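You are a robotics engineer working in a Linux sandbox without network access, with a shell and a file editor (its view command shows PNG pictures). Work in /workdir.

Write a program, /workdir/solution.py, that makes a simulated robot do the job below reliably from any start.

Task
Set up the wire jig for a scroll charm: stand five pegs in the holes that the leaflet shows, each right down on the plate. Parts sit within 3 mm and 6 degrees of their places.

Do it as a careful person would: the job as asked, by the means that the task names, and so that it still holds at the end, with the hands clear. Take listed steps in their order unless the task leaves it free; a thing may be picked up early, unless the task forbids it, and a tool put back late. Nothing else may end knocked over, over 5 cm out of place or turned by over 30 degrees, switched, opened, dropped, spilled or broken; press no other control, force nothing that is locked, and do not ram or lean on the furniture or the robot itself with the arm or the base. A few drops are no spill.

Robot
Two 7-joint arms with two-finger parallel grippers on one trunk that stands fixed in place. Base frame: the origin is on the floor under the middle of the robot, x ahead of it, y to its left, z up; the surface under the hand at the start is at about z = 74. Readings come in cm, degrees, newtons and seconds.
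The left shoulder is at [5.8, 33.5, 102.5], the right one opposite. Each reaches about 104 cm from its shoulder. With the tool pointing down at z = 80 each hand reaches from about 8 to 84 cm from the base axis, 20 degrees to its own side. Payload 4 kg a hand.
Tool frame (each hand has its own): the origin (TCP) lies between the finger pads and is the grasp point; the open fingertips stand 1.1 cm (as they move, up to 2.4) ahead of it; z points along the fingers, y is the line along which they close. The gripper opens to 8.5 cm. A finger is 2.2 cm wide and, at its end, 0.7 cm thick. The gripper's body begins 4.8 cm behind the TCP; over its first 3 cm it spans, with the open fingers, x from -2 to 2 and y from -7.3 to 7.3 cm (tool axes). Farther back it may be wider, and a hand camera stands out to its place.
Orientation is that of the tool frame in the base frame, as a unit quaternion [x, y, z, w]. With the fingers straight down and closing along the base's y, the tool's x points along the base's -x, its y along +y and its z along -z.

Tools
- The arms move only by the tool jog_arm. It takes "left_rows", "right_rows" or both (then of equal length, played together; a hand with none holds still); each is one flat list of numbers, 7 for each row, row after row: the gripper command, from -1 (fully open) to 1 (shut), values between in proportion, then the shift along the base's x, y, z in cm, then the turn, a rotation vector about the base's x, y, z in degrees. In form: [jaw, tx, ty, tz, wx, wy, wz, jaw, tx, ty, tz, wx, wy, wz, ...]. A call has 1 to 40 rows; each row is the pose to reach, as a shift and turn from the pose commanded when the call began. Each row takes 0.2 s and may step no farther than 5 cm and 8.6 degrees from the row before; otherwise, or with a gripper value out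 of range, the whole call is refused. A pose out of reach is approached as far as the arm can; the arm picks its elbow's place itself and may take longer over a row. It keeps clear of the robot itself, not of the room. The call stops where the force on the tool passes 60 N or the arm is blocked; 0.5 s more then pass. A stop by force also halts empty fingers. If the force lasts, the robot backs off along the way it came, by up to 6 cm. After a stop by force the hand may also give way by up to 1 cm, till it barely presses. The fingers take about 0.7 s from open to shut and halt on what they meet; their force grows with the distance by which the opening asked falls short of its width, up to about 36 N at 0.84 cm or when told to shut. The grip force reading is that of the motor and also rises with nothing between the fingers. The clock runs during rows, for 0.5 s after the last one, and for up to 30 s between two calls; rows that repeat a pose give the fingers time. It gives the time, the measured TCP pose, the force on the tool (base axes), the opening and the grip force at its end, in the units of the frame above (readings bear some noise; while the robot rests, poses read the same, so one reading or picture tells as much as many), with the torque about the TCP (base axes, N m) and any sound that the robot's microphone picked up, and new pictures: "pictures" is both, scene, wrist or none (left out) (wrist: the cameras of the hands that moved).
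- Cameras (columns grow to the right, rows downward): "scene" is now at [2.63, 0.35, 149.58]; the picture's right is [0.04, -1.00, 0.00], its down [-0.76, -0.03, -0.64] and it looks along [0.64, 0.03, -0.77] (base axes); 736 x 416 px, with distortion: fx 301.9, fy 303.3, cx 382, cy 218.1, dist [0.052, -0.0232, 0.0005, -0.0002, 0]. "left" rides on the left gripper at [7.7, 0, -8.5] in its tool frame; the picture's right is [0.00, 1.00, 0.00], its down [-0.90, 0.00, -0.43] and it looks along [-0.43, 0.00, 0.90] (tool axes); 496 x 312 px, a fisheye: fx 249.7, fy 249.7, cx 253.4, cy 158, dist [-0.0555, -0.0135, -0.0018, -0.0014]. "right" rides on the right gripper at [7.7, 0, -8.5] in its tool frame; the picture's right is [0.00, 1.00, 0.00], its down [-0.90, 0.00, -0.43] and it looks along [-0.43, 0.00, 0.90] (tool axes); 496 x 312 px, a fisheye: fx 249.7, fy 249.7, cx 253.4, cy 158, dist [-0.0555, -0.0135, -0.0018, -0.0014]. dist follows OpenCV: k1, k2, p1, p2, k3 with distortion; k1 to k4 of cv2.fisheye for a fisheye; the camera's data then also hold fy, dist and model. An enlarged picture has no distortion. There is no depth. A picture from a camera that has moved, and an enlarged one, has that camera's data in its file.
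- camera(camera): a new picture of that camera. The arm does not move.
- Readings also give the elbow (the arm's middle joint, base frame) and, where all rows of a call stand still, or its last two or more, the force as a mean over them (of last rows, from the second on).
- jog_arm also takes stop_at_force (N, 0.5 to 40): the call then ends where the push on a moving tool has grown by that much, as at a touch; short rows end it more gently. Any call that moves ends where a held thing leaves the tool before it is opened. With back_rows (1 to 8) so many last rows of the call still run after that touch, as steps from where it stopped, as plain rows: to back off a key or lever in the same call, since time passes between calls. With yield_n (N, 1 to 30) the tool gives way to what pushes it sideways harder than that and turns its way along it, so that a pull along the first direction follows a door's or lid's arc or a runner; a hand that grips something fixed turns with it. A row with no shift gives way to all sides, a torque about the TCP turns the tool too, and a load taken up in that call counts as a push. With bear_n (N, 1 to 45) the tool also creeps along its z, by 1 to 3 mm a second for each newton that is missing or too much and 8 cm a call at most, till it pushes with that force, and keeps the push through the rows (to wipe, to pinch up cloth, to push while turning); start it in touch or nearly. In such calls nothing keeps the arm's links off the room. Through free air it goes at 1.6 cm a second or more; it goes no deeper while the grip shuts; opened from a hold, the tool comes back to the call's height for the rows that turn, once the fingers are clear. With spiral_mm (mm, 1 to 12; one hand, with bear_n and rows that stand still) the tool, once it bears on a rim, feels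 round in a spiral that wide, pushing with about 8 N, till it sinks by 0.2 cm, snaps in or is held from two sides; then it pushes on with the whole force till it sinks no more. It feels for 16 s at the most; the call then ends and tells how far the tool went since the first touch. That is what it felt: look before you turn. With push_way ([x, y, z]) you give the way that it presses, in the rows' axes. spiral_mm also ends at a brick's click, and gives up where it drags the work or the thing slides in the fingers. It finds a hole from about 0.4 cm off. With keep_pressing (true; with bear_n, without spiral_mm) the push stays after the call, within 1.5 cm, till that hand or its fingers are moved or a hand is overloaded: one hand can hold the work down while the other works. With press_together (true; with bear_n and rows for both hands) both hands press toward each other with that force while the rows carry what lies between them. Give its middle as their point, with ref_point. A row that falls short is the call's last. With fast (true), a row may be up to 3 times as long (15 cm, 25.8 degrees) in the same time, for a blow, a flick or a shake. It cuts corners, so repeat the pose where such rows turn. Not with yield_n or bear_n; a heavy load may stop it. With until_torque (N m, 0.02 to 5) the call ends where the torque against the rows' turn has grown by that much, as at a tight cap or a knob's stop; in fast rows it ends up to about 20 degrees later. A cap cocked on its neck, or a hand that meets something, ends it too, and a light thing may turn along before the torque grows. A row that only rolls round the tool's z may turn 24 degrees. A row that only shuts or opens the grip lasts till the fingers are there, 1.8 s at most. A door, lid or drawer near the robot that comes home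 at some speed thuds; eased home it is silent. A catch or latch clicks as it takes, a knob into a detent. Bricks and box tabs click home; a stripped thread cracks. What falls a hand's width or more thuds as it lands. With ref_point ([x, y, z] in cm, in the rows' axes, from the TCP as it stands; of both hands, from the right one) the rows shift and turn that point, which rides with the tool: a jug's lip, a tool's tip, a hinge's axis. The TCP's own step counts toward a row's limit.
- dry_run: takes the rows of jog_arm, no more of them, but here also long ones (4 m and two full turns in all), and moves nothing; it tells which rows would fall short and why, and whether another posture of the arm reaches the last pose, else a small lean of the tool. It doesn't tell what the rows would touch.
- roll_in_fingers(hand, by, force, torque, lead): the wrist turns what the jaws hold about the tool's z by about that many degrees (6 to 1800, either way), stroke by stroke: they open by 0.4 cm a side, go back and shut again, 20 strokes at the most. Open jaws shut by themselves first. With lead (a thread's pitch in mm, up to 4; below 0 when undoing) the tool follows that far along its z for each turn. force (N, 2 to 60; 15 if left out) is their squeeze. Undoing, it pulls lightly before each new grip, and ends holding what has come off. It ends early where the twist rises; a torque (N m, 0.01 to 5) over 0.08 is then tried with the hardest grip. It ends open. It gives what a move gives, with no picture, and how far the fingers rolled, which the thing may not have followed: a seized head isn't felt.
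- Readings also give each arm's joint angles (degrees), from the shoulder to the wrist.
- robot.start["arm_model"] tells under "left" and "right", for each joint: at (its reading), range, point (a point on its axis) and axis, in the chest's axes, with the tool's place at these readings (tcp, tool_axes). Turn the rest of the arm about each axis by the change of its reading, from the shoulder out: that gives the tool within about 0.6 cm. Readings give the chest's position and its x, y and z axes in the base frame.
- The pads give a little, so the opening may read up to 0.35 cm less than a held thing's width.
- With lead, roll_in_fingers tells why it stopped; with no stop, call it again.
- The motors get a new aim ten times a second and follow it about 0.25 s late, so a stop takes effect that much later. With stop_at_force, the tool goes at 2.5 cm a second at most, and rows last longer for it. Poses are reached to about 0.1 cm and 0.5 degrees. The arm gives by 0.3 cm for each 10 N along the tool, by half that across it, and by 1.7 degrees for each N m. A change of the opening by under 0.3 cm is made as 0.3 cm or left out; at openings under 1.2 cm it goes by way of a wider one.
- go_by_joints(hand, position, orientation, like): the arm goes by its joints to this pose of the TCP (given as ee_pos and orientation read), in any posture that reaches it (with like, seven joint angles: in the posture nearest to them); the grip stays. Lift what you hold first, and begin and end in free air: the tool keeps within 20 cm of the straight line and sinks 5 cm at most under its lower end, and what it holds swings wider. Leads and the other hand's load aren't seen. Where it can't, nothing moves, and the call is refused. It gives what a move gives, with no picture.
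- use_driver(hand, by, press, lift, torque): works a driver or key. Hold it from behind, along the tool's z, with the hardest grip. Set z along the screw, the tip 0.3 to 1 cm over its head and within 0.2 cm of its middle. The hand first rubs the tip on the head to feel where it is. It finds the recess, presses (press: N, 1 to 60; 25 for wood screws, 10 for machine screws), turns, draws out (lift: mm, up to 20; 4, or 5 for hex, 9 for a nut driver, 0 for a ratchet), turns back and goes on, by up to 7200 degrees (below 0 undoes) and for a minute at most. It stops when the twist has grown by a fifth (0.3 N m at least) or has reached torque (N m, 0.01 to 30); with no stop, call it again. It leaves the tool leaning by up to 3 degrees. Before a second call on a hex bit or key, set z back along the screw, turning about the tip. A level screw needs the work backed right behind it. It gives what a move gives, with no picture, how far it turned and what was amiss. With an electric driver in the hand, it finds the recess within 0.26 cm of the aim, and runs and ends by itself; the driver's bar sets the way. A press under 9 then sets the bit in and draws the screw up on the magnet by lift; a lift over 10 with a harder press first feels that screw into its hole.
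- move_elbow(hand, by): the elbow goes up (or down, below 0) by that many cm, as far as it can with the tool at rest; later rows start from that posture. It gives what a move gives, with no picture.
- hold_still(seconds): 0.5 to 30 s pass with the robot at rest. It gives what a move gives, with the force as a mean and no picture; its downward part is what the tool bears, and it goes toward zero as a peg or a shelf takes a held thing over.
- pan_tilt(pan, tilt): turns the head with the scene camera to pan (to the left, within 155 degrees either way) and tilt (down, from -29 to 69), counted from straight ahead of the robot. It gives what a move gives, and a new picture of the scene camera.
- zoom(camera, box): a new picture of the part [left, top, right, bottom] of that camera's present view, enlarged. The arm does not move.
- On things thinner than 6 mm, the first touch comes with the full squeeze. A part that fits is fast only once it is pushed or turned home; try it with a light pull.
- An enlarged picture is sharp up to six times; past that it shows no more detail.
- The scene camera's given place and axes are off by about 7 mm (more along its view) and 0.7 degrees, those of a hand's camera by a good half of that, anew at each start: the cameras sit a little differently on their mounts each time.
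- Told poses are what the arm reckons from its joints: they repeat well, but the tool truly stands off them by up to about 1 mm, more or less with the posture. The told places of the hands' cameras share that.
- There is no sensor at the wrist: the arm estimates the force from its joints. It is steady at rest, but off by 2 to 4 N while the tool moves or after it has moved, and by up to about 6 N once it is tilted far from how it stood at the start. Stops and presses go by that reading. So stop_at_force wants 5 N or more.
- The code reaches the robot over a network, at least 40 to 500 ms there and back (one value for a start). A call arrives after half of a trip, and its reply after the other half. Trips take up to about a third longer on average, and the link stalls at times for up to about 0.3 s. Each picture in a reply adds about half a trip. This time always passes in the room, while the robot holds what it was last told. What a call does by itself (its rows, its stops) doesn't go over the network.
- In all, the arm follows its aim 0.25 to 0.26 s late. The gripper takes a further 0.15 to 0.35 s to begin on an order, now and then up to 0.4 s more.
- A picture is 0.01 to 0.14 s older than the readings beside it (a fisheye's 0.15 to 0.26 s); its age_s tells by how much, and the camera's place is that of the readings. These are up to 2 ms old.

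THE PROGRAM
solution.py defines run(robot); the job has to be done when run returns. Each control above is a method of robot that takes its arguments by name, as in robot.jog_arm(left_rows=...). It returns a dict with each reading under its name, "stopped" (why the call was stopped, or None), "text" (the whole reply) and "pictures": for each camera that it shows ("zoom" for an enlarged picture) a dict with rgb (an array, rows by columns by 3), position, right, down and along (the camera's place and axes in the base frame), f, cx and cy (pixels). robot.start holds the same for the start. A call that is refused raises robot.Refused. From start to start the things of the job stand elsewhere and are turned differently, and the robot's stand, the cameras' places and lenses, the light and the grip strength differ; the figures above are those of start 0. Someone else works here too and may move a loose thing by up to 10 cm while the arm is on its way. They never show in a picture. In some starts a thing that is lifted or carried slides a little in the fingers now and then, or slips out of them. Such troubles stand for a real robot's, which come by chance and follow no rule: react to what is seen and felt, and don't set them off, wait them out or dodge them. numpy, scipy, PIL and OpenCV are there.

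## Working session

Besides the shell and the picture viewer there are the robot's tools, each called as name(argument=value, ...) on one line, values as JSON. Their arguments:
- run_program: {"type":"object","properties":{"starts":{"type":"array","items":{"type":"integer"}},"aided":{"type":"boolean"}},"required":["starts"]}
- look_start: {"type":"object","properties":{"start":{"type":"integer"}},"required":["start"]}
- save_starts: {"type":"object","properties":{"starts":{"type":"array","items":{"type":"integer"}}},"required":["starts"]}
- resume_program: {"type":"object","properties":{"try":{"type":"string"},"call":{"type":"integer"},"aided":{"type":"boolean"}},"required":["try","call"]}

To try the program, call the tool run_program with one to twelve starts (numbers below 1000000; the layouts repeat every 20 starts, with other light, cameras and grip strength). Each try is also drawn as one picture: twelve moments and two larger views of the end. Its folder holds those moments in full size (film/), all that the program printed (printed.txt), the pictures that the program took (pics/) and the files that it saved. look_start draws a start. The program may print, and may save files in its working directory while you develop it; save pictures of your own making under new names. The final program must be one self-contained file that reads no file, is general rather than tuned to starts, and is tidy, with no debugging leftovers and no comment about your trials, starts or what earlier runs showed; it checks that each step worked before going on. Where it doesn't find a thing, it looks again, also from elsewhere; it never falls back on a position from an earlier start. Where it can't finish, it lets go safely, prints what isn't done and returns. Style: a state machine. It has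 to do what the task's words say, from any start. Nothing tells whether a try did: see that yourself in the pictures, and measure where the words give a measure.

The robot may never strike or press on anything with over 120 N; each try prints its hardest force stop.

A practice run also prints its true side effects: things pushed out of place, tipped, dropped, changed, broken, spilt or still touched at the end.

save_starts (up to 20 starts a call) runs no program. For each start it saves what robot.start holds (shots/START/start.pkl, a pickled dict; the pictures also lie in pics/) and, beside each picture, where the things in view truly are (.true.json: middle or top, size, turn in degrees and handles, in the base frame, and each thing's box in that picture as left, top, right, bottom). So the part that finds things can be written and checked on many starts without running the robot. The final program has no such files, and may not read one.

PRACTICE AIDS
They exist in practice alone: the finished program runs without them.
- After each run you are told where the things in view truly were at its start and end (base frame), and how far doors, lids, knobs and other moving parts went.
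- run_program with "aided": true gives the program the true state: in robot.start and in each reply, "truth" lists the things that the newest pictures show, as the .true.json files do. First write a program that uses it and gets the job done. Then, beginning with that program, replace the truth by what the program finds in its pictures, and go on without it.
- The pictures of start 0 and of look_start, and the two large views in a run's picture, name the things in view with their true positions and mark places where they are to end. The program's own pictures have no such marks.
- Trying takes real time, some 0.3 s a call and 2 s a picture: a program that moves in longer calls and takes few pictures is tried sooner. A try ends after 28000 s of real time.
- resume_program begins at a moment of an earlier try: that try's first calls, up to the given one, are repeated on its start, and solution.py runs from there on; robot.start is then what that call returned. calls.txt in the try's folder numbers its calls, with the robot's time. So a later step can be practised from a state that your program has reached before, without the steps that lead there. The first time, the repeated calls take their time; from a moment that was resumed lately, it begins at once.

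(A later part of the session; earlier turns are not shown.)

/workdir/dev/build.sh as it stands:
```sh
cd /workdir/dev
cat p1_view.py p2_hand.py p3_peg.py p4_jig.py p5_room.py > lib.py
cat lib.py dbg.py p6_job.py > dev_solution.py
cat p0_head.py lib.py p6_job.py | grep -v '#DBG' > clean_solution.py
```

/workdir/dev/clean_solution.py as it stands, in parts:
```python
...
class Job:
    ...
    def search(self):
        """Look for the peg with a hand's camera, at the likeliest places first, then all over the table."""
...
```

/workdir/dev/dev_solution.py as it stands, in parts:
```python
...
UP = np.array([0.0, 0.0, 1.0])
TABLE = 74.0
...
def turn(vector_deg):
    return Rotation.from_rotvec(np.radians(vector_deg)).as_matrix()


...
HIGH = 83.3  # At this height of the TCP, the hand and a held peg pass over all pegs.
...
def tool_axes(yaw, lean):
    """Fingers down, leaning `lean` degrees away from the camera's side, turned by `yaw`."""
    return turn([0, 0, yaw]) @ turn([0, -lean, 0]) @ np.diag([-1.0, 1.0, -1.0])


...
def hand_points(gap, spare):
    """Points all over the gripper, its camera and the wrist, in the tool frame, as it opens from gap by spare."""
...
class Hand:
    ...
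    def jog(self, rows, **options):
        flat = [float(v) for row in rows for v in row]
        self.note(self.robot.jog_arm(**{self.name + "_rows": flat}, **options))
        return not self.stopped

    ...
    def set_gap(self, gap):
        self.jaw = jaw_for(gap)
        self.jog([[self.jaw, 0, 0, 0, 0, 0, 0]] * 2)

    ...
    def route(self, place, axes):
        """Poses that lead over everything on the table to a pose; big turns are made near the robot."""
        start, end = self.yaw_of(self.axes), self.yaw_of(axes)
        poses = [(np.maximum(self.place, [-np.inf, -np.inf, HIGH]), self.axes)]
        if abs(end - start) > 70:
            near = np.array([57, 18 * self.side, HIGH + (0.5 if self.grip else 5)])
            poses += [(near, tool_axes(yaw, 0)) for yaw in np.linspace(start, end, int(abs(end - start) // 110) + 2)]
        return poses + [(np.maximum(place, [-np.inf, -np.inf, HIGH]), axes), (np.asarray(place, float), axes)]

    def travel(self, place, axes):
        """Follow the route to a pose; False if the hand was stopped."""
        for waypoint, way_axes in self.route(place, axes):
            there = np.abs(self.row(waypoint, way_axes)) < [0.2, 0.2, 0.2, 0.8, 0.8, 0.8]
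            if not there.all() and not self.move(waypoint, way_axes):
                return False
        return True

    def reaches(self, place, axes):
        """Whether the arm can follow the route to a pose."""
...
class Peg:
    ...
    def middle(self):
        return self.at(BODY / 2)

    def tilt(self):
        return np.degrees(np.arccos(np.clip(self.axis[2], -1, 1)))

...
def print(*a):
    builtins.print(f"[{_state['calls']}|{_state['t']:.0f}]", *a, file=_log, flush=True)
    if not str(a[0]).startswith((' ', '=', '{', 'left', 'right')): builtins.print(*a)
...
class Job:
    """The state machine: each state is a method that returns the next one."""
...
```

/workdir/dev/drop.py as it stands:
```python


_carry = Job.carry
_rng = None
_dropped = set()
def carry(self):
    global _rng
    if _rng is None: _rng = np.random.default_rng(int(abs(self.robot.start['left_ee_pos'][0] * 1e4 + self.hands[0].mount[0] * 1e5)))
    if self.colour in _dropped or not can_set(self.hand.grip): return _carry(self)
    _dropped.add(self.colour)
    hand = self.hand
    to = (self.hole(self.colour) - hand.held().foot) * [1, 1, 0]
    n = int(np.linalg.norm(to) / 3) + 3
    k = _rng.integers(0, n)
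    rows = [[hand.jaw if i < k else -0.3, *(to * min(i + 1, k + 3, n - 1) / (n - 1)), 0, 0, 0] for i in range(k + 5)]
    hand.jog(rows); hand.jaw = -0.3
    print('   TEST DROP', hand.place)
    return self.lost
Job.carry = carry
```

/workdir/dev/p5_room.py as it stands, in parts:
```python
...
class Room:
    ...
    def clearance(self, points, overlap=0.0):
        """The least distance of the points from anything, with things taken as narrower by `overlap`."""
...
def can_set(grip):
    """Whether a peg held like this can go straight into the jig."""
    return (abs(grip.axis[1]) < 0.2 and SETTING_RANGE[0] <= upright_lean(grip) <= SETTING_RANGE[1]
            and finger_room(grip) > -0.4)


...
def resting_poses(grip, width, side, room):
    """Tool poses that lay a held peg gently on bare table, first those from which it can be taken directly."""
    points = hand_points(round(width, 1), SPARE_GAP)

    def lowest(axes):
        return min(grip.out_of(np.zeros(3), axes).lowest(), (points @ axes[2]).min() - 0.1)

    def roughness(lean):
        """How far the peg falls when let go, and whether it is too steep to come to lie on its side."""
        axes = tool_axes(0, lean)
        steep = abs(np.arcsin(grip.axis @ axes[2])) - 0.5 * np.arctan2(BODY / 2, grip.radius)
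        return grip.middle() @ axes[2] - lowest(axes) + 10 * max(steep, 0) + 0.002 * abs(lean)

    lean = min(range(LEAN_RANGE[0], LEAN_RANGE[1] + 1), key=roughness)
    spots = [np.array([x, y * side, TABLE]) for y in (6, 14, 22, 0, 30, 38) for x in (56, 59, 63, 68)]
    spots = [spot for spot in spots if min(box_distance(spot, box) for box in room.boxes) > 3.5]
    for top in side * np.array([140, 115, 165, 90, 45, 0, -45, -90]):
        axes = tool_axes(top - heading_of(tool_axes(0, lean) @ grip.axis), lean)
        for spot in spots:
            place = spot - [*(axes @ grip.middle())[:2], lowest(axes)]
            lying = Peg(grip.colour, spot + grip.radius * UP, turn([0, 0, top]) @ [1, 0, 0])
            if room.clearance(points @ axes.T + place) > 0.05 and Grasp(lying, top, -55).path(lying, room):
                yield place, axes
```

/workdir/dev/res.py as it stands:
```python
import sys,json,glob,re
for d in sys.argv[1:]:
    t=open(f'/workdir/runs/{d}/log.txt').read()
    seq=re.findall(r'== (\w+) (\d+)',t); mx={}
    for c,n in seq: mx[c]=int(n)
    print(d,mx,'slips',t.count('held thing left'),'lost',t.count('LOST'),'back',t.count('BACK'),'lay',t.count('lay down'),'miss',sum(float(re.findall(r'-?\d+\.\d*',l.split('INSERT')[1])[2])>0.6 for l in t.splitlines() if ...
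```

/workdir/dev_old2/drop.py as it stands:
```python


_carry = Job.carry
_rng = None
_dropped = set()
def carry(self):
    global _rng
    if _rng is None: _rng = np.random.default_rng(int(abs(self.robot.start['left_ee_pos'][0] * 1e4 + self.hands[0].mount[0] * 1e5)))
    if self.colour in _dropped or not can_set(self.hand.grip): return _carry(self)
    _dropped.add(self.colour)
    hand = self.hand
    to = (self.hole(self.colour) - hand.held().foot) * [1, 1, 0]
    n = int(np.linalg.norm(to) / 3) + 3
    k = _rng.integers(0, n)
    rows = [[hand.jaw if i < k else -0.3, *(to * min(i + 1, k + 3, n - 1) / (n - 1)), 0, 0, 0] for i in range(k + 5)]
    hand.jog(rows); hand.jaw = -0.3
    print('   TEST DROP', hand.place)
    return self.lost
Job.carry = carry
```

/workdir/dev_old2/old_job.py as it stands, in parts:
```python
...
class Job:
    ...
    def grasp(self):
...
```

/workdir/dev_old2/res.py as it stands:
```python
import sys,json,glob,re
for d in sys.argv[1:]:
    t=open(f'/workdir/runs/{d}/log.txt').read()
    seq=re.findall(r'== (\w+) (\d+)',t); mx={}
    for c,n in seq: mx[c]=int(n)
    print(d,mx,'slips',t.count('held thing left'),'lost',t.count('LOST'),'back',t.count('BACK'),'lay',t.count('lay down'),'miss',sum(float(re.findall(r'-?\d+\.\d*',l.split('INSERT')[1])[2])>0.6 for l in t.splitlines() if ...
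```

```bash
cd /workdir/dev; python3 res.py 020_start{8,7,11,12}; grep -hE 'BACK|REPLAN|MAKE|FLIP|==.* [3-9]|lay down|LOST|grasp|TEST|SOUND' /workdir/runs/020_start8/log.txt | sed 's/  */ /g; s/direct//; s/endwise//; s/spare//' | cut -c1-100 | head -64
```

```text
020_start8 {'blue': 4, 'red': 6, 'black': 4, 'yellow': 9, 'green': 3} slips 4 lost 9 back 1 lay 7 miss 1 | [769|1210] Not done. Pegs that do not stand in the jig: yellow
020_start7 {'blue': 4, 'red': 3, 'black': 3, 'yellow': 3, 'green': 3} slips 0 lost 5 back 0 lay 4 miss 0 | [480|950] All five pegs stand in their holes.
020_start11 {'blue': 2, 'red': 2, 'black': 3, 'yellow': 2, 'green': 3} slips 0 lost 5 back 0 lay 2 miss 1 | [370|622] All five pegs stand in their holes.
020_start12 {'blue': 2, 'red': 3, 'black': 3, 'yellow': 3, 'green': 3} slips 0 lost 5 back 0 lay 4 miss 1 | [453|725] All five pegs stand in their holes.
[39|50] grasp left yaw 0 lean 25  True  False  1.6 0 [65.64 28.12 78.8 ] 0.0
[49|64] TEST DROP [66.82 17.97 83.26]
[49|64] LOST [67.42 17.95 80.3 ]
[57|77] grasp left yaw 102 lean -60  True  False  0.7 0 [80.5 10.37 76.57] 0.0
[65|94] BACK OFF
[66|96] == blue 3
[81|114] grasp left yaw -81 lean 30  False  False  1.6 0 [80.57 9.56 77.27] 0.0
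[88|134] REPLAN
[99|136] grasp left yaw -80 lean 30  False  False  0.7 0.9 [80.58 8.69 77.24] 0.0
[109|149] lay down [56.26 5.77 76.68] -41.396313003652836 33.0
[117|176] == blue 4
[126|188] grasp left yaw 140 lean -60  True  False  1.6 0 [55.02 7. 76.29] 0.0
[162|247] grasp right yaw 0 lean 25  True  False  1.6 0 [ 70.82 -31.01 78.79] 0.0
[172|262] TEST DROP [ 69.74 -20.86 83.32]
[172|262] LOST [ 70.39 -20.87 80.35]
[181|274] grasp right yaw -79 lean -45  False  False  1.6 0 [ 68.64 -22.35 79.21] 0.0
[212|293] lay down [ 56.39 -13.13 77.61] -294.5071862977577 -43.99999999999999
[219|316] == red 3
[232|341] grasp right yaw -114 lean -57  True  False  1.6 0 [ 55.57 -15.55 76.35] 0.0
[247|369] LOST [ 56.43 -18.03 81.1 ]
[247|369] == red 4
[256|379] grasp right yaw 168 lean -10  True  False  1.6 0 [ 65.05 -18.09 77.56] 0.0
[273|413] LOST [ 59.5 -12.68 80.61]
[273|413] == red 5
[282|425] grasp right yaw -180 lean -55  False  False  1.6 0 [ 65.65 -14.89 76.89] 0.0
[300|449] lay down [ 57.52 -20.71 77.03] -139.7602075274183 37.0
[304|461] == red 6
[316|480] grasp right yaw -140 lean -60  True  False  1.6 0 [ 55.08 -22.91 76.28] 0.0
[354|535] grasp left yaw 0 lean 25  True  False  1.6 0 [62.56 22.96 78.8 ] 0.0
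[364|552] TEST DROP [73.88 -2.4 83.24]
[364|552] LOST [74.45 -2.39 80.36]
[389|573] grasp right yaw 23 lean 20  False  True  0.7 0.3 [74.94 -4.21 79.13] 0.0
[399|589] lay down [56.75 -6.05 76.66] -48.75708514895018 -0.0
[405|605] == black 3
[414|617] grasp right yaw -136 lean 0  False  False  1.6 0 [56.19 -6.15 76.53] 0.0
[426|637] lay down [56.08 -5.93 76.54] -139.85885108440684 0.9999999999999998
[430|646] == black 4
[442|664] grasp right yaw -140 lean -60  True  False  1.6 0 [55.03 -6.95 76.3 ] 0.0
[478|723] grasp left yaw 0 lean 25  True  False  1.6 0 [68.62 33.31 78.87] 0.0
[488|737] TEST DROP [67.5 22.54 83.29]
[488|737] LOST [68.27 22.54 80.29]
[509|754] grasp left yaw -79 lean 30  False  False  1.6 0 [80.49 32.88 76.76] 0.0
[523|785] lay down [56.41 5.66 76.71] 140.5606413124832 29.999999999999996
[530|806] == yellow 3
[542|825] grasp left yaw 139 lean -56  True  False  1.6 0 [54.76 6.86 76.39] 0.0
[552|845] LOST [56.76 5.34 80.62]
[553|846] == yellow 4
[565|866] grasp left yaw 139 lean -60  True  False  1.6 0 [57.1 4.86 76.29] 0.0
[579|893] LOST [56.86 18.2 80.93]
[579|893] == yellow 5
[609|949] == yellow 7
[634|996] == yellow 9
[682|1063] grasp right yaw 0 lean 25  True  False  1.6 0 [ 70.19 -18.85 78.77] 0.0
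[692|1077] TEST DROP [ 70.81 -10.93 83.24]
[692|1077] LOST [ 71.42 -10.94 80.34]
[701|1090] grasp right yaw 115 lean 0  False  True  0.7 0.6 [ 70.7 -13.32 76.5 ] 0.0
[715|1117] lay down [56.18 -5.36 76.45] -231.91996951787152 -0.0
[719|1128] == green 3
[731|1150] grasp right yaw -139 lean -57  True  False  1.6 0 [55.21 -7.13 76.36] 0.0
```

```bash
cd /workdir/dev; cat > t19.py <<'E'
import re,glob,pickle,numpy as np
R=[]
for f in sorted(glob.glob('/workdir/runs/0[12]*/log.txt')):
    run=f.split('/')[3]
    if int(run[:3])<15 or run[:3]=='016': continue
    L=open(f).read().splitlines(); col=None
    for i,l in enumerate(L):
        m=re.search(r'== (\w+)',l)
        if m: col=m.group(1)
        if 'LOST' in l:
            p=np.array(re.findall(r'-?\d+\.\d*',l.split('LOST')[1]),float); test='TEST' in L[i-1]; q=None
            for k in L[i+1:]:
                if re.search(r'== (?!%s)'%col,k): break
                m=re.search(r'seen %s \[([^\]]*)\].*err \[([^\]]*)\] tilt (\d+)'%col,k)
                if m and np.abs(np.array(m.group(2).split(),float)).max()<1.3: q=np.array(m.group(1).split(),float); t=int(m.group(3)); break
            R.append((run,col,test,p,q,t if q is not None else -1))
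for test in (True,False):
    S=[r for r in R if r[2]==test]; d=np.array([np.linalg.norm((r[4]-r[3])[:2]) if r[4] is not None else 99 for r in S])
    print('test' if test else 'natural',len(S),np.sort(d).round().astype(int).tolist())
for r in R:
    if not r[2] or r[4] is None: print(r[0],r[1],r[2],r[3].round(1),None if r[4] is None else r[4].round(1),r[5])
E
python3 t19.py
```

```text
test 105 [0, 0, 0, 0, 0, 0, 0, 0, 0, 1, 1, 1, 1, 1, 1, 1, 1, 2, 2, 2, 2, 2, 2, 2, 2, 2, 2, 2, 2, 2, 2, 2, 2, 3, 3, 3, 3, 3, 3, 3, 3, 3, 3, 3, 3, 3, 3, 3, 3, 4, 4, 4, 4, 4, 4, 4, 4, 4, 4, 4, 4, 4, 4, 5, 5, 5, 5, 5, 6, 6, 6, 6, 6, 7, 8, 8, 8, 8, 8, 9, 9, 10, 10, 10, 11, 12, 12, 13, 14, 14, 14, 14, 16, 17, 17, 18, 20, 21, 22, 44, 99, 99, 99, 99, 99]
natural 16 [0, 0, 0, 0, 0, 0, 2, 2, 3, 7, 7, 8, 10, 13, 41, 99]
015_start11 black True [72.5  5.  80.3] None -1
015_start19 yellow True [65.5 -1.7 80.3] None -1
017_start2 blue False [61.6 22.5 80.4] [61.5 22.4 75.9] 0
017_start2 blue False [57.1  5.5 77.2] [56.8  5.4 75.3] 90
017_start4 blue True [67.   4.9 80.4] None -1
018_start3 yellow False [69.8 26.9 77.4] [69.6 26.7 76.1] 0
018_start3 green True [63.6 -7.  80.4] None -1
018_start5 blue False [70.1 -2.3 78.4] [70.  -2.3 76.5] 0
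018_start6 blue False [ 61.  -12.7  80.7] [ 67.1 -15.4  76. ] 180
018_start6 red True [67.8  2.2 80.4] None -1
018_start6 blue False [56.5 -5.3 82.3] [56.2 -5.4 75.2] 90
019_start7 blue False [69.7  1.2 82.4] [69.8  1.4 77.4] 44
019_start7 red False [63.2 10.2 81.8] [65.4  3.6 78.3] 90
019_start7 black False [57.  17.9 80.7] [60.9 30.8 76. ] 180
019_start8 blue False [ 56.9 -18.   80.6] [ 56.9 -19.6  74.8] 44
019_start8 blue False [65.3 -8.  80.2] [ 81.1 -46.   75. ] 90
019_start8 yellow False [ 56.9 -18.1  80.8] [ 58.5 -18.1  74.9] 90
020_start8 red False [ 56.4 -18.   81.1] [ 66.3 -18.4  74.9] 37
020_start8 red False [ 59.5 -12.7  80.6] [ 66.8 -14.8  75.9] 180
020_start8 yellow False [56.8  5.3 80.6] [59.   3.2 74.8] 90
020_start8 yellow False [56.9 18.2 80.9] None -1
```

```bash
cd /workdir/dev; python3 - <<'E'
s=open('p2_hand.py').read()
s=s.replace("near = np.array([57, 18 * self.side, HIGH + (0.5 if self.grip else 5)])","clear = np.array([63, 18 * self.side, HIGH + (0.2 if self.grip else 5)])")
s=s.replace("poses += [(near, tool_axes(yaw, 0))","poses += [(clear, tool_axes(yaw, 0))")
s=s.replace("big turns are made near the robot.","big turns are made well short of the leaflet.")
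open('p2_hand.py','w').write(s)
s=open('p5_room.py').read()
s=s.replace("for x in (56, 59, 63, 68)]","for x in (58.5, 56, 63, 68)]")
open('p5_room.py','w').write(s)
E
cat > wall.py <<'E'


_carry, _choose, _outlooks, _insert = Job.carry, Job.choose_grasp, Job.outlooks, Job.insert
_done = set()
def carry(self):
    hand = self.hand
    if self.colour in _done or self.colour in ('blue', 'red') or not can_set(hand.grip): return _carry(self)
    _done.add(self.colour)
    rng = np.random.default_rng(int(abs(hand.mount[0] * 1e5)) + len(_done))
    pts = hand_points(round(self.grasp.width, 1), 1.0)
    boxes = self.room.boxes[:-2] + self.room.boxes[-1:]
    for _ in range(400):
        mid, hd, half, top = boxes[rng.integers(len(boxes))]
        k, sg = rng.integers(2), rng.choice([-1, 1])
        local = np.zeros(3); local[k] = sg * (half[k] - 0.1 + hand.grip.radius + 0.12); local[1 - k] = rng.uniform(-1, 1) * (half[1 - k] - 1)
        spot = np.array([*mid, TABLE]) + turn([0, 0, hd]) @ local
        axes = tool_axes(hd + 90 * (1 - k) + 180 * rng.integers(2), -60)
        place = spot + (hand.grip.radius + 0.1) * UP - axes @ hand.grip.middle()
        while self.room.clearance(pts @ axes.T + place) < 0.15: place = place + 0.1 * UP
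        if place[2] < 79 and 53 < spot[0] < 74 and hand.reaches(place, axes):
            hand.travel(place, axes)
            print('   TEST WALL', spot, place)
            hand.set_gap(self.grasp.width + 1.0)
            return self.lost
    return _carry(self)
Job.carry = carry
def choose_grasp(self):
    if self.colour == 'green' and 'room' not in _done and self.peg.tilt() > 45:
        _done.add('room'); return self.make_room
    return _choose(self)
Job.choose_grasp = choose_grasp
def outlooks(self, point, lean):
    for camera in _outlooks(self, point, lean):
        if camera is not self.head:
            print('   TEST outlook', camera.name); yield camera
Job.outlooks = outlooks
def insert(self):
    if 'refuse' not in _done:
        _done.add('refuse'); self.hand.jog([[1, 0, 0, 30, 0, 0, 0]])
    return _insert(self)
Job.insert = insert
E
bash build.sh; cat dev_solution.py wall.py > ../solution.py; python3 -c "import ast;ast.parse(open('/workdir/solution.py').read())"
```

```text
(no output)
```

run_program(starts=[13,14,15], aided=true)

```text
start 13: the program ran to its end; ended at 36 s after 16 calls; force stops 0; side effects: none; picture: runs/021_start13/film.png
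truly, at the start (base frame, cm): red jig peg middle [61.3, -32.6, 76.3], turned -83.0 degrees; blue jig peg middle [60.7, 23.7, 76.3], turned -80.0 degrees; green jig peg middle [59.9, -20.6, 76.3], turned -83.0 degrees; yellow jig peg middle [59.6, 29.6, 76.3], turned -80.0 degrees; black jig peg middle [61.8, 17.8, 76.3], turned -80.0 degrees; purple jig peg middle [60.6, -26.6, 76.3], turned -83.0 degrees; peg block middle [60.6, -26.6, 74.9], turned -83.0 degrees; peg block middle [60.7, 23.7, 74.9], turned -80.0 degrees
truly, at the end (base frame, cm): red jig peg middle [61.3, -32.6, 76.3], turned -83.0 degrees; blue jig peg middle [60.7, 23.7, 76.3], turned -80.0 degrees; green jig peg middle [59.9, -20.6, 76.3], turned -83.0 degrees; yellow jig peg middle [59.6, 29.6, 76.3], turned -80.0 degrees; black jig peg middle [61.8, 17.8, 76.3], turned -80.0 degrees; purple jig peg middle [60.6, -26.6, 76.3], turned -83.0 degrees; peg block middle [60.6, -26.6, 74.9], turned -83.0 degrees; peg block middle [60.7, 23.7, 74.9], turned -80.0 degrees
The jig was not found.
Not done. Pegs that do not stand in the jig: all five

start 14: the program ran to its end; ended at 36 s after 16 calls; force stops 0; side effects: none; picture: runs/021_start14/film.png
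truly, at the start (base frame, cm): red jig peg middle [62.8, -31.0, 76.3], turned -111.0 degrees; blue jig peg middle [58.8, 22.7, 76.3], turned -122.0 degrees; green jig peg middle [67.1, -19.8, 76.3], turned -111.0 degrees; yellow jig peg middle [62.0, 27.8, 76.3], turned -122.0 degrees; black jig peg middle [55.6, 17.6, 76.3], turned -122.0 degrees; peg block middle [58.8, 22.7, 74.9], turned -122.0 degrees; purple jig peg middle [65.0, -25.4, 76.3], turned -111.0 degrees; peg block middle [65.0, -25.4, 74.9], turned -111.0 degrees; leaflet middle [90.0, 5.9, 87.3], turned -92.0 degrees
truly, at the end (base frame, cm): red jig peg middle [62.8, -31.0, 76.3], turned -111.0 degrees; blue jig peg middle [58.8, 22.7, 76.3], turned -122.0 degrees; green jig peg middle [67.1, -19.8, 76.3], turned -111.0 degrees; yellow jig peg middle [62.0, 27.8, 76.3], turned -122.0 degrees; black jig peg middle [55.6, 17.6, 76.3], turned -122.0 degrees; peg block middle [58.8, 22.7, 74.9], turned -122.0 degrees; purple jig peg middle [65.0, -25.4, 76.3], turned -111.0 degrees; peg block middle [65.0, -25.4, 74.9], turned -111.0 degrees
The jig was not found.
Not done. Pegs that do not stand in the jig: all five

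start 15: the program ran to its end; ended at 53 s after 29 calls; force stops 0; side effects: none; picture: runs/021_start15/film.png
truly, at the start (base frame, cm): red jig peg middle [67.0, -27.6, 76.3], turned -82.0 degrees; blue jig peg middle [67.2, 28.7, 76.3], turned -78.0 degrees; green jig peg middle [65.3, -15.7, 76.3], turned -82.0 degrees; yellow jig peg middle [65.9, 34.5, 76.3], turned -78.0 degrees; black jig peg middle [68.4, 22.8, 76.3], turned -78.0 degrees; purple jig peg middle [66.1, -21.6, 76.3], turned -82.0 degrees; peg block middle [66.1, -21.6, 74.9], turned -82.0 degrees; peg block middle [67.2, 28.7, 74.9], turned -78.0 degrees
truly, at the end (base frame, cm): red jig peg middle [67.0, -27.6, 76.3], turned -82.0 degrees; blue jig peg middle [67.2, 28.7, 76.3], turned -78.0 degrees; green jig peg middle [65.3, -15.7, 76.3], turned -82.0 degrees; yellow jig peg middle [65.9, 34.5, 76.3], turned -78.0 degrees; black jig peg middle [68.4, 22.8, 76.3], turned -78.0 degrees; peg block middle [67.2, 28.7, 74.9], turned -78.0 degrees; purple jig peg middle [66.1, -21.6, 76.3], turned -82.0 degrees; peg block middle [66.1, -21.6, 74.9], turned -82.0 degrees
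The leaflet could not be read.
Not done. Pegs that do not stand in the jig: all five
```

```bash
cd /workdir/dev; ls; wc -l p*.py wall.py drop.py dbg.py; cat p6_job.py
```

```text
build.sh
clean_solution.py
collect.py
data.pkl
dbg.py
dev_solution.py
drop.py
ds.py
ev.sh
fits.py
lib.py
mkdata.py
old_job.py
p0_head.py
p1_view.py
p2_hand.py
p3_peg.py
p4_jig.py
p5_room.py
p6_job.py
res.py
t1.py
t10.py
t11.py
t12.py
t13.py
t14.py
t15.py
t16.py
t17.py
t18.py
t19.py
t2.py
t3.py
t4.py
t5.py
t6.py
t7.py
t8.py
t9.py
util.py
wall.py
x1.py
x2.py
x3.py
x4.py
x5.py
x6.py
x7.py
    0 p0_head.py
  193 p1_view.py
  203 p2_hand.py
  349 p3_peg.py
  152 p4_jig.py
  157 p5_room.py
  460 p6_job.py
   41 wall.py
   19 drop.py
   54 dbg.py
 1628 total


WORK_AREA, BEHIND = np.array([66.0, 0.0, TABLE]), np.array([88.0, 0.0, TABLE + 11])
HEAD_POSES = ((0, 45), (0, 36), (14, 42), (-14, 42))
VIEWS = (((-30, 15), (0, 0)), ((25, 15), (-10, -5)), ((-5, -5), (35, 15)))  # Yaw and lean of two views of a peg.
ATTEMPTS, MISSES, FAULTS = 10, 4, 6
RELEASE_GAP = 1.0


class Job:
    """The state machine: each state is a method that returns the next one."""

    def __init__(self, robot):
        self.robot = robot
        self.head = Head(robot)
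        self.hands = [Hand(robot, "left"), Hand(robot, "right")]
        self.hand = self.hands[0]
        self.holes = {}
        self.standing = set()
        self.attempts = dict.fromkeys(KIT, 0)
        self.last_seen = {}
        self.failed_grasps = []
        self.room = None
        self.faults = 0

    def take(self, hand):
        """Work with this hand, the other one standing aside."""
        for other in self.hands:
            if other is not hand:
                other.park()
        self.hand = hand or self.hand
        return hand

    def outlooks(self, point, lean):
        """Cameras that look at a point, one after the other: the head in several poses, then the hands."""
        self.take(None)
        for pan, tilt in HEAD_POSES:
            self.head.aim(pan, tilt)
            yield self.head
        for hand in self.hands:
            self.take(hand).face(point, -10 * hand.side, lean, 45)
            hand.light = table_light(hand.look())
            yield hand

    def hole(self, colour):
        return self.hand.jig.holes(self.holes[colour])

    def look_down(self, place, which):
        """Bring the camera over a place on the table, for the first or the second view of this attempt."""
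        hand, place = self.hand, np.minimum(place, [80, np.inf, np.inf])
        yaw, lean = VIEWS[(self.attempts[self.colour] - 1) % len(VIEWS)][which]
        if lean < 15 and (place[0] > 76 or not hand.reaches(*hand.facing(place, yaw * hand.side, lean, 22))):
            lean = 15
        hand.face(place, yaw * hand.side, lean, 22)

    def sight(self, middle):
        """Add a close picture to what is known of the peg."""
        self.pictures.append(self.hand.picture(self.colour, middle, 3.8))
        self.guesses.append(identify(self.colour, middle, self.pictures[-1]))
        self.peg = combine(self.pictures, self.guesses)
        show('seen', self.peg, self.pictures[-1], self.peg.tilt() > 8)  #DBG

    def believed(self):
        """Whether the pictures so far show the peg, clearly in at least one of them, where a peg can be."""
        return (credible(self.peg) and max(map(merit, self.guesses)) > 0.3
                and TABLE - 1.2 < self.peg.lowest() < PLATE_TOP + BODY + 1.2)

    def plan(self, room, overlap=0.0):
        """Choose a hand and a grasp that has room; if possible one from which the peg can go into the jig."""
        hands = sorted(self.hands, key=lambda hand: hand is not self.hand)
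        ways = [grasp for grasp in grasps(self.peg)
                if all(np.linalg.norm(turn_between(grasp.axes, axes)) > 8 for axes in self.failed_grasps)]
        for direct in (True, False):
            for hand in hands:
                too_far = set()
                for grasp in ways:
                    if grasp.direct != direct or grasp.attitude in too_far:
                        continue
                    path = grasp.path(self.peg, room, overlap)
                    if not path:
                        continue
                    if self.take(hand).reaches(path[0], grasp.axes):
                        self.grasp, self.entry, self.overlap = grasp, path[0], overlap
                        return True
                    too_far.add(grasp.attitude)
        return False

    def holding(self):
        return self.hand.gap > 0.7 * self.grasp.width

    def track(self):
        """Measure how the peg sits in the fingers now; False if it has left them."""
        hand = self.hand
        if not self.holding():
            return False
        picture = hand.picture(self.colour, hand.held().at(0.7), 2.7)
        held = hand.held()
        peg = fit_peg(held, picture, True, (0.5, 0.5, 0.5, 10), FINE)
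        if peg.score < 0.48 or np.linalg.norm(peg.at(-PIN) - held.at(-PIN)) > 0.08:
            print(f'   multi-start: score {peg.score:.2f} moved', peg.at(-PIN) - held.at(-PIN))  #DBG
            slid = [Peg.around(self.colour, held.middle() + hand.axes @ [x, 0, z], turn(hand.axes[:, 1] * a) @ held.axis)
                    for a in (0, -25, 25) for x, z in ((0, 0), (0, 0.5), (0.5, 0.3), (-0.5, 0.3))]
            other = max((fit_peg(start, picture, True, (1, 1, 1, 20), COARSE) for start in slid), key=merit)
            peg = other if merit(other) > merit(peg) + 0.03 else peg
        if not credible(peg):
            peg = max(peg, identify(self.colour, held.middle(), picture), key=merit)
        show('held', peg, picture, True, hand)  #DBG
        if credible(peg):
            hand.grip = peg.into(hand.place, hand.axes)
        if peg.score > 0.48 and not self.grasp.endwise:
            hand.recentre(np.clip(hand.grip.middle()[1], -0.2, 0.2))
        if hand.place[2] > HIGH - 0.5 and wrong_end(peg, picture):
            print('   FLIPPED in hand')  #DBG
            hand.grip = hand.grip.flipped()
        return True

    def inserted(self):
        off = self.hand.held().foot - self.target
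        print('   INSERT', off)  #DBG
        return off[2] < 0.6 and np.linalg.norm(off[:2]) < 0.4

    def withdraw(self):
        """Rise from the peg that is no longer held."""
        self.last_seen[self.colour] = self.hand.held()
        self.hand.grip = None
        self.hand.go_high()

    # States

    def locate_jig(self):
        for camera in self.outlooks(WORK_AREA, 15):
            for half in (45, 30):
                self.jig = find_jig(camera.zoom(WORK_AREA, half))
                if self.jig:
                    return self.read_leaflet
        print("The jig was not found.")
        return self.finish

    def read_leaflet(self):
        for camera in self.outlooks(BEHIND, 40):
            holes, ordered = read_leaflet(camera, BEHIND)
            self.holes = holes or self.holes
            if ordered:
                break
        print(self.holes, ordered)  #DBG
        if not self.holes:
            print("The leaflet could not be read.")
        return self.calibrate if self.holes else self.finish

    def calibrate(self):
        """See the holes from several sides, which tells where each camera sits and where the plate is."""
        for hand in self.hands:
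            self.take(hand)
            sights = []
            for yaw, lean, distance in ((25, 20, 24), (0, 5, 24), (-30, 20, 24), (0, 33, 20),
                                        (12, 12, 28), (-15, 25, 28), (0, 18, 20)):
                hand.face(self.jig.middle, -yaw * hand.side, lean, distance)
                if not sights:
                    hand.light = table_light(hand.look())
                view = hand.zoom(self.jig.middle, 7.5)
                grid = self.jig.whole_grid(view)
                sights += [(view, *grid)] if grid else []
                if len(sights) >= 4:
                    mount, jig, error = calibrate(sights, self.jig)
                    print(hand.name, len(sights), mount, jig.middle, f'{jig.heading:.2f} {error:.2f}')  #DBG
                    if error < 2:
                        hand.mount, hand.jig, self.jig = mount, jig, jig
                        break
            if not hand.jig:
                print(f"The {hand.name} hand's camera does not make out the jig's holes.")
                return self.finish
        self.take(None)
        self.head.aim(*HEAD_POSES[0])
        view = self.head.zoom(self.jig.middle, 25)
        grid = self.jig.whole_grid(view)
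        if grid:
            self.head.mount = calibrate([(view, *grid)], self.jig, jig_known=True)[0]
        return self.next_peg

    def next_peg(self):
        to_do = [c for c in self.holes if c not in self.standing and self.attempts[c] < ATTEMPTS]
        if not to_do:
            return self.finish
        self.colour, self.in_the_way = to_do[0], False
        return self.survey

    def survey(self):
        """See with the head where the blocks and the other pegs are, and where this peg may be."""
        self.attempts[self.colour] += 1
        print('==', self.colour, self.attempts[self.colour])  #DBG
        self.take(None)
        view, light = self.head.zoom(WORK_AREA, 45), self.head.light
        blocks = wooden_blocks(view, light, self.jig)

        def off_blocks(spot):
            return min([box_distance(spot - 2 * UP, box) for box in blocks], default=np.inf)

        pegs = []
        for colour in KIT:
            if colour in self.last_seen:
                pegs.append(self.last_seen[colour])
            else:
                spots = peg_spots(view, colour, light, TABLE + 2.8)
                pegs += [Peg(colour, spot - UP) for spot in spots if off_blocks(spot) < 1]
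        self.room = Room(blocks + self.jig.boxes(), [peg for peg in pegs if peg.colour != self.colour])
        last = [self.last_seen[self.colour].middle()] if self.colour in self.last_seen else []
        spots = peg_spots(view, self.colour, light, TABLE + 2)
        spots.sort(key=lambda spot: np.linalg.norm(spot - last[0]) if last else off_blocks(spot))
        print('   blocks', [[*b[0].round(1).tolist(), round(b[1]), *(2 * b[2]).round(1).tolist()] for b in blocks], 'spots', [s[:2].round(1).tolist() for s in spots])  #DBG
        self.places = spots[:3] + last + [np.array([x, y, TABLE + 1]) for y in (0, 16, -16, 32, -32) for x in (57, 76)]
        return self.search

    def search(self):
        """Look for the peg with a hand's camera, at the likeliest places first, then all over the table."""
        if not self.places:
            print(f"The {self.colour} peg is not to be seen.")
            self.last_seen.pop(self.colour, None)
            self.attempts[self.colour] += 1
            return self.next_peg
        place = self.places.pop(0)
        hand = self.take(self.hands[int(place[1] < 0)])
        self.look_down(place, 0)
        spots = peg_spots(hand.look(), self.colour, hand.light, TABLE + 2)
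        found = []
        for spot in sorted(spots, key=lambda spot: np.linalg.norm(spot - place))[:4]:
            if np.linalg.norm(spot - place) < 14 and not any(merit(peg) > 0.45 for peg, *_ in found):
                self.pictures, self.guesses = [], []
                self.sight(spot)
                found += [(self.peg, spot, self.pictures, self.guesses)] if credible(self.peg) else []
        if not found:
            return self.search
        self.peg, self.spot, self.pictures, self.guesses = max(found, key=lambda item: merit(item[0]))
        return self.measure

    def measure(self):
        """See the peg from a second side, which tells how far away it is and at which end its pin is."""
        self.look_down(self.spot, 1)
        self.sight(self.spot)
        if not self.believed():
            return self.search
        self.last_seen[self.colour] = self.peg
        return self.choose_grasp

    def choose_grasp(self):
        return self.approach if self.plan(self.room) else self.make_room

    def make_room(self):
        """The peg is hemmed in: first take away a neighbour, or else slide the fingers in from the side."""
        for other in sorted(self.room.pegs, key=lambda other: np.linalg.norm(other.foot - self.peg.foot))[:3]:
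            movable = other.colour in self.holes and self.attempts[other.colour] < ATTEMPTS
            if movable and self.plan(self.room.without(other)):
                print('   MAKE ROOM', other.colour)  #DBG
                self.colour, self.in_the_way = other.colour, other.colour in self.standing
                self.holes[self.colour] = self.holes.pop(self.colour)
                return self.survey
        if self.plan(self.room, 0.6) or self.plan(self.room, 1.0):
            print('   MAKE tight')  #DBG
            return self.approach
        print(f"No way to take the {self.colour} peg is free.")
        self.attempts[self.colour] += 1
        self.failed_grasps = []
        return self.next_peg

    def approach(self):
        """Bring the open fingers over the peg."""
        grasp, hand = self.grasp, self.hand
        print(f'   grasp {hand.name} yaw {wrap(grasp.attitude[0]):.0f} lean {grasp.attitude[1]:.0f} direct {grasp.direct} endwise {grasp.endwise} spare {grasp.spare}', grasp.aside, self.entry, self.overlap)  #DBG
        hand.jaw = jaw_for(grasp.width + grasp.spare)
        return self.descend if hand.travel(self.entry + 3.5 * UP, grasp.axes) else self.back_off

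    def descend(self):
        """Check from close by that the peg is still there, and lower the fingers round it."""
        hand, planned = self.hand, self.peg
        self.sight(planned.middle())
        if not self.believed() or np.linalg.norm(self.peg.middle() - planned.middle()) > 1.2:
            return self.back_off
        path = self.grasp.path(self.peg, self.room, self.overlap, margin=0.08)
        if not path or self.peg.axis @ planned.axis < 0.97:
            print('   REPLAN')  #DBG
            hand.go_high()
            return self.choose_grasp if len(self.pictures) < 5 else self.back_off
        entry, place = path
        hand.move(entry + 2.5 * UP, self.grasp.axes)
        if not hand.move(entry, self.grasp.axes, step=0.5, stop_at_force=8):
            if hand.place[2] > entry[2] + 0.4:
                return self.back_off
            hand.rise(0.15)
        if np.linalg.norm(place - entry) > 0.1:
            hand.move(hand.place + place - entry, step=0.2, stop_at_force=6)
        return self.close

    def close(self):
        """Shut the fingers; their opening tells whether they have the peg."""
        hand, grasp = self.hand, self.grasp
        self.standing.discard(self.colour)
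        hand.set_gap(0)
        print('   closed', hand.gap, round(grasp.width, 2))  #DBG
        if not self.holding() or hand.gap > grasp.width + 0.25:
            hand.set_gap(grasp.width + grasp.spare)
            return self.back_off
        hand.grip = self.peg.into(hand.place, hand.axes)
        hand.grip.foot[1] -= (grasp.centre(self.peg) - hand.place) @ hand.axes[:, 1]
        self.failed_grasps = []
        return self.lift

    def lift(self):
        self.hand.rise(1.5, step=0.6)
        if not self.holding():
            return self.lost
        self.hand.go_high()
        self.misses = 0
        return self.carry if self.track() else self.lost

    def carry(self):
        """Bring the peg upright over its hole, by a yaw at which the fingers keep clear of the other pegs."""
        hand, hole = self.hand, self.hole(self.colour)
        if self.in_the_way or not can_set(hand.grip):
            return self.lay_down
        points = hand_points(round(self.grasp.width, 1), RELEASE_GAP)
        room = Room(hand.jig.boxes(), self.room.pegs)
        for margin in (0.3, 0.1):
            for yaw in sorted(range(-90, 91, 15), key=abs):
                axes = tool_axes(yaw, upright_lean(hand.grip))
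                place = hole - axes @ hand.grip.foot
                raised = points @ axes.T + place + max(0.35 - finger_room(hand.grip), 0) * UP
                if room.clearance(raised) > margin and hand.reaches(place, axes):
                    print(f'   set yaw {yaw} lean {upright_lean(hand.grip):.0f} room {finger_room(hand.grip):.2f} clear {room.clearance(raised):.2f}')  #DBG
                    hand.travel(np.array([*place[:2], max(HIGH, place[2] + PIN + BODY + 0.5)]), axes)
                    return self.align if self.track() else self.lost
        return self.lay_down

    def align(self):
        """Bring the pin's tip just over the hole, measuring both with the same camera.

        The arm ignores tiny steps, so each correction goes together with a change of height."""
        hand, hole = self.hand, self.hole(self.colour)
        for hover in (0.3, 0.65, 0.3, 0.65, 0.3):
            if hand.held().tilt() > 4 or not can_set(hand.grip):
                return self.retry
            hand.move(hand.place + hole + hover * UP - hand.held().at(-PIN), step=1.0)
            offset = hand.jig.offset_in(hand.zoom(self.hole(self.colour), 6))
            self.target = hole = hole if offset is None else self.hole(self.colour) + offset
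            if not self.track():
                return self.lost
            miss = hole - hand.held().at(-PIN)
            print('   offset', offset, 'miss', miss)  #DBG
            if np.linalg.norm(miss[:2]) < 0.07:
                break
        return self.insert

    def insert(self):
        """Lower the peg until it touches."""
        hand = self.hand
        x, y, _ = self.target - hand.held().at(-PIN)
        depth = hand.held().foot[2] - self.target[2] + 0.3
        hand.jog([[hand.jaw, x, y, -down, 0, 0, 0] for down in np.linspace(0.15, depth, 12)], stop_at_force=7)
        if not self.track():
            return self.lost
        return self.release if self.inserted() else self.feel

    def feel(self):
        """The pin stands on the plate: feel round for the hole."""
        hand = self.hand
        if np.linalg.norm((hand.held().at(-PIN) - self.target)[:2]) > 0.35:
            return self.retry
        hand.jog([[hand.jaw, 0, 0, 0, 0, 0, 0]] * 2, bear_n=8, spiral_mm=4, push_way=[0, 0, -1])
        if not self.track():
            return self.lost
        return self.release if self.inserted() else self.retry

    def retry(self):
        """Rise and aim anew; after several misses, get a new grip."""
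        self.misses += 1
        self.hand.go_high()
        if not self.track():
            return self.lost
        return self.carry if self.misses < MISSES else self.lay_down

    def release(self):
        self.hand.set_gap(self.grasp.width + RELEASE_GAP)
        self.withdraw()
        self.standing.add(self.colour)
        return self.inspect

    def inspect(self):
        """Check that every peg that has been set stands in its hole, down on the plate."""
        hand = self.hand
        hand.face(hand.jig.middle, 0, 15, 22)
        plate = hand.zoom(hand.jig.middle, 7.5)
        offset = hand.jig.offset_in(plate)
        for colour in [colour for colour in self.holes if colour in self.standing]:
            hole = self.hole(colour) + (0 if offset is None else offset)
            self.last_seen[colour] = Peg(colour, self.hole(colour))
            if not (seated(colour, hole, hand.prepared(plate, colour))
                    or seated(colour, hole, hand.picture(colour, hole + UP, 3))):
                self.standing.remove(colour)
        return self.next_peg

    def lay_down(self):
        """Lay the peg on bare table, from where it can be taken with a better grip."""
        hand = self.hand
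        hand.go_high()
        poses = resting_poses(hand.grip, self.grasp.width, hand.side, self.room)
        below = (hand.place + (TABLE - hand.held().lowest()) * UP, hand.axes)
        place, axes = next((pose for pose in poses if hand.reaches(*pose)), below)
        print('   lay down', place, hand.yaw_of(axes), np.degrees(np.arctan2(-axes[2, 0], -axes[2, 2])))  #DBG
        hand.travel(np.array([*place[:2], HIGH]), axes)
        if not self.holding():
            return self.lost
        hand.move(place - 0.15 * UP, step=0.5, stop_at_force=6)
        hand.set_gap(self.grasp.width + SPARE_GAP)
        self.withdraw()
        return self.next_peg

    def lost(self):
        """The peg has left the fingers: it has to be found again."""
        print('   LOST', self.hand.held().foot)  #DBG
        self.withdraw()
        return self.next_peg

    def back_off(self):
        """The grasp has failed: start again, with another one."""
        print('   BACK OFF')  #DBG
        self.failed_grasps.append(self.hand.axes)
        self.hand.go_high()
        return self.next_peg

    def recover(self):
        """After a refused call: put down what is held and take the work up again, unless it keeps happening."""
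        self.faults += 1
        if self.faults > FAULTS:
            return self.report
        if self.hand.grip:
            return self.lay_down
        if self.faults > FAULTS // 2:
            return self.finish
        return self.back_off if self.room else self.locate_jig

    def finish(self):
        self.take(None)
        return self.report

    def report(self):
        missing = [colour for colour in self.holes if colour not in self.standing]
        if missing or not self.holes:
            print("Not done. Pegs that do not stand in the jig:", ", ".join(missing) or "all five")
        else:
            print("All five pegs stand in their holes.")


def run(robot):
    robot = Spy(robot)  #DBG
    job = Job(robot)
    state = job.locate_jig
    while state:
        try:
            state = state()
        except robot.Refused as refusal:
            print("A call was refused:", refusal)
            state = job.recover
```

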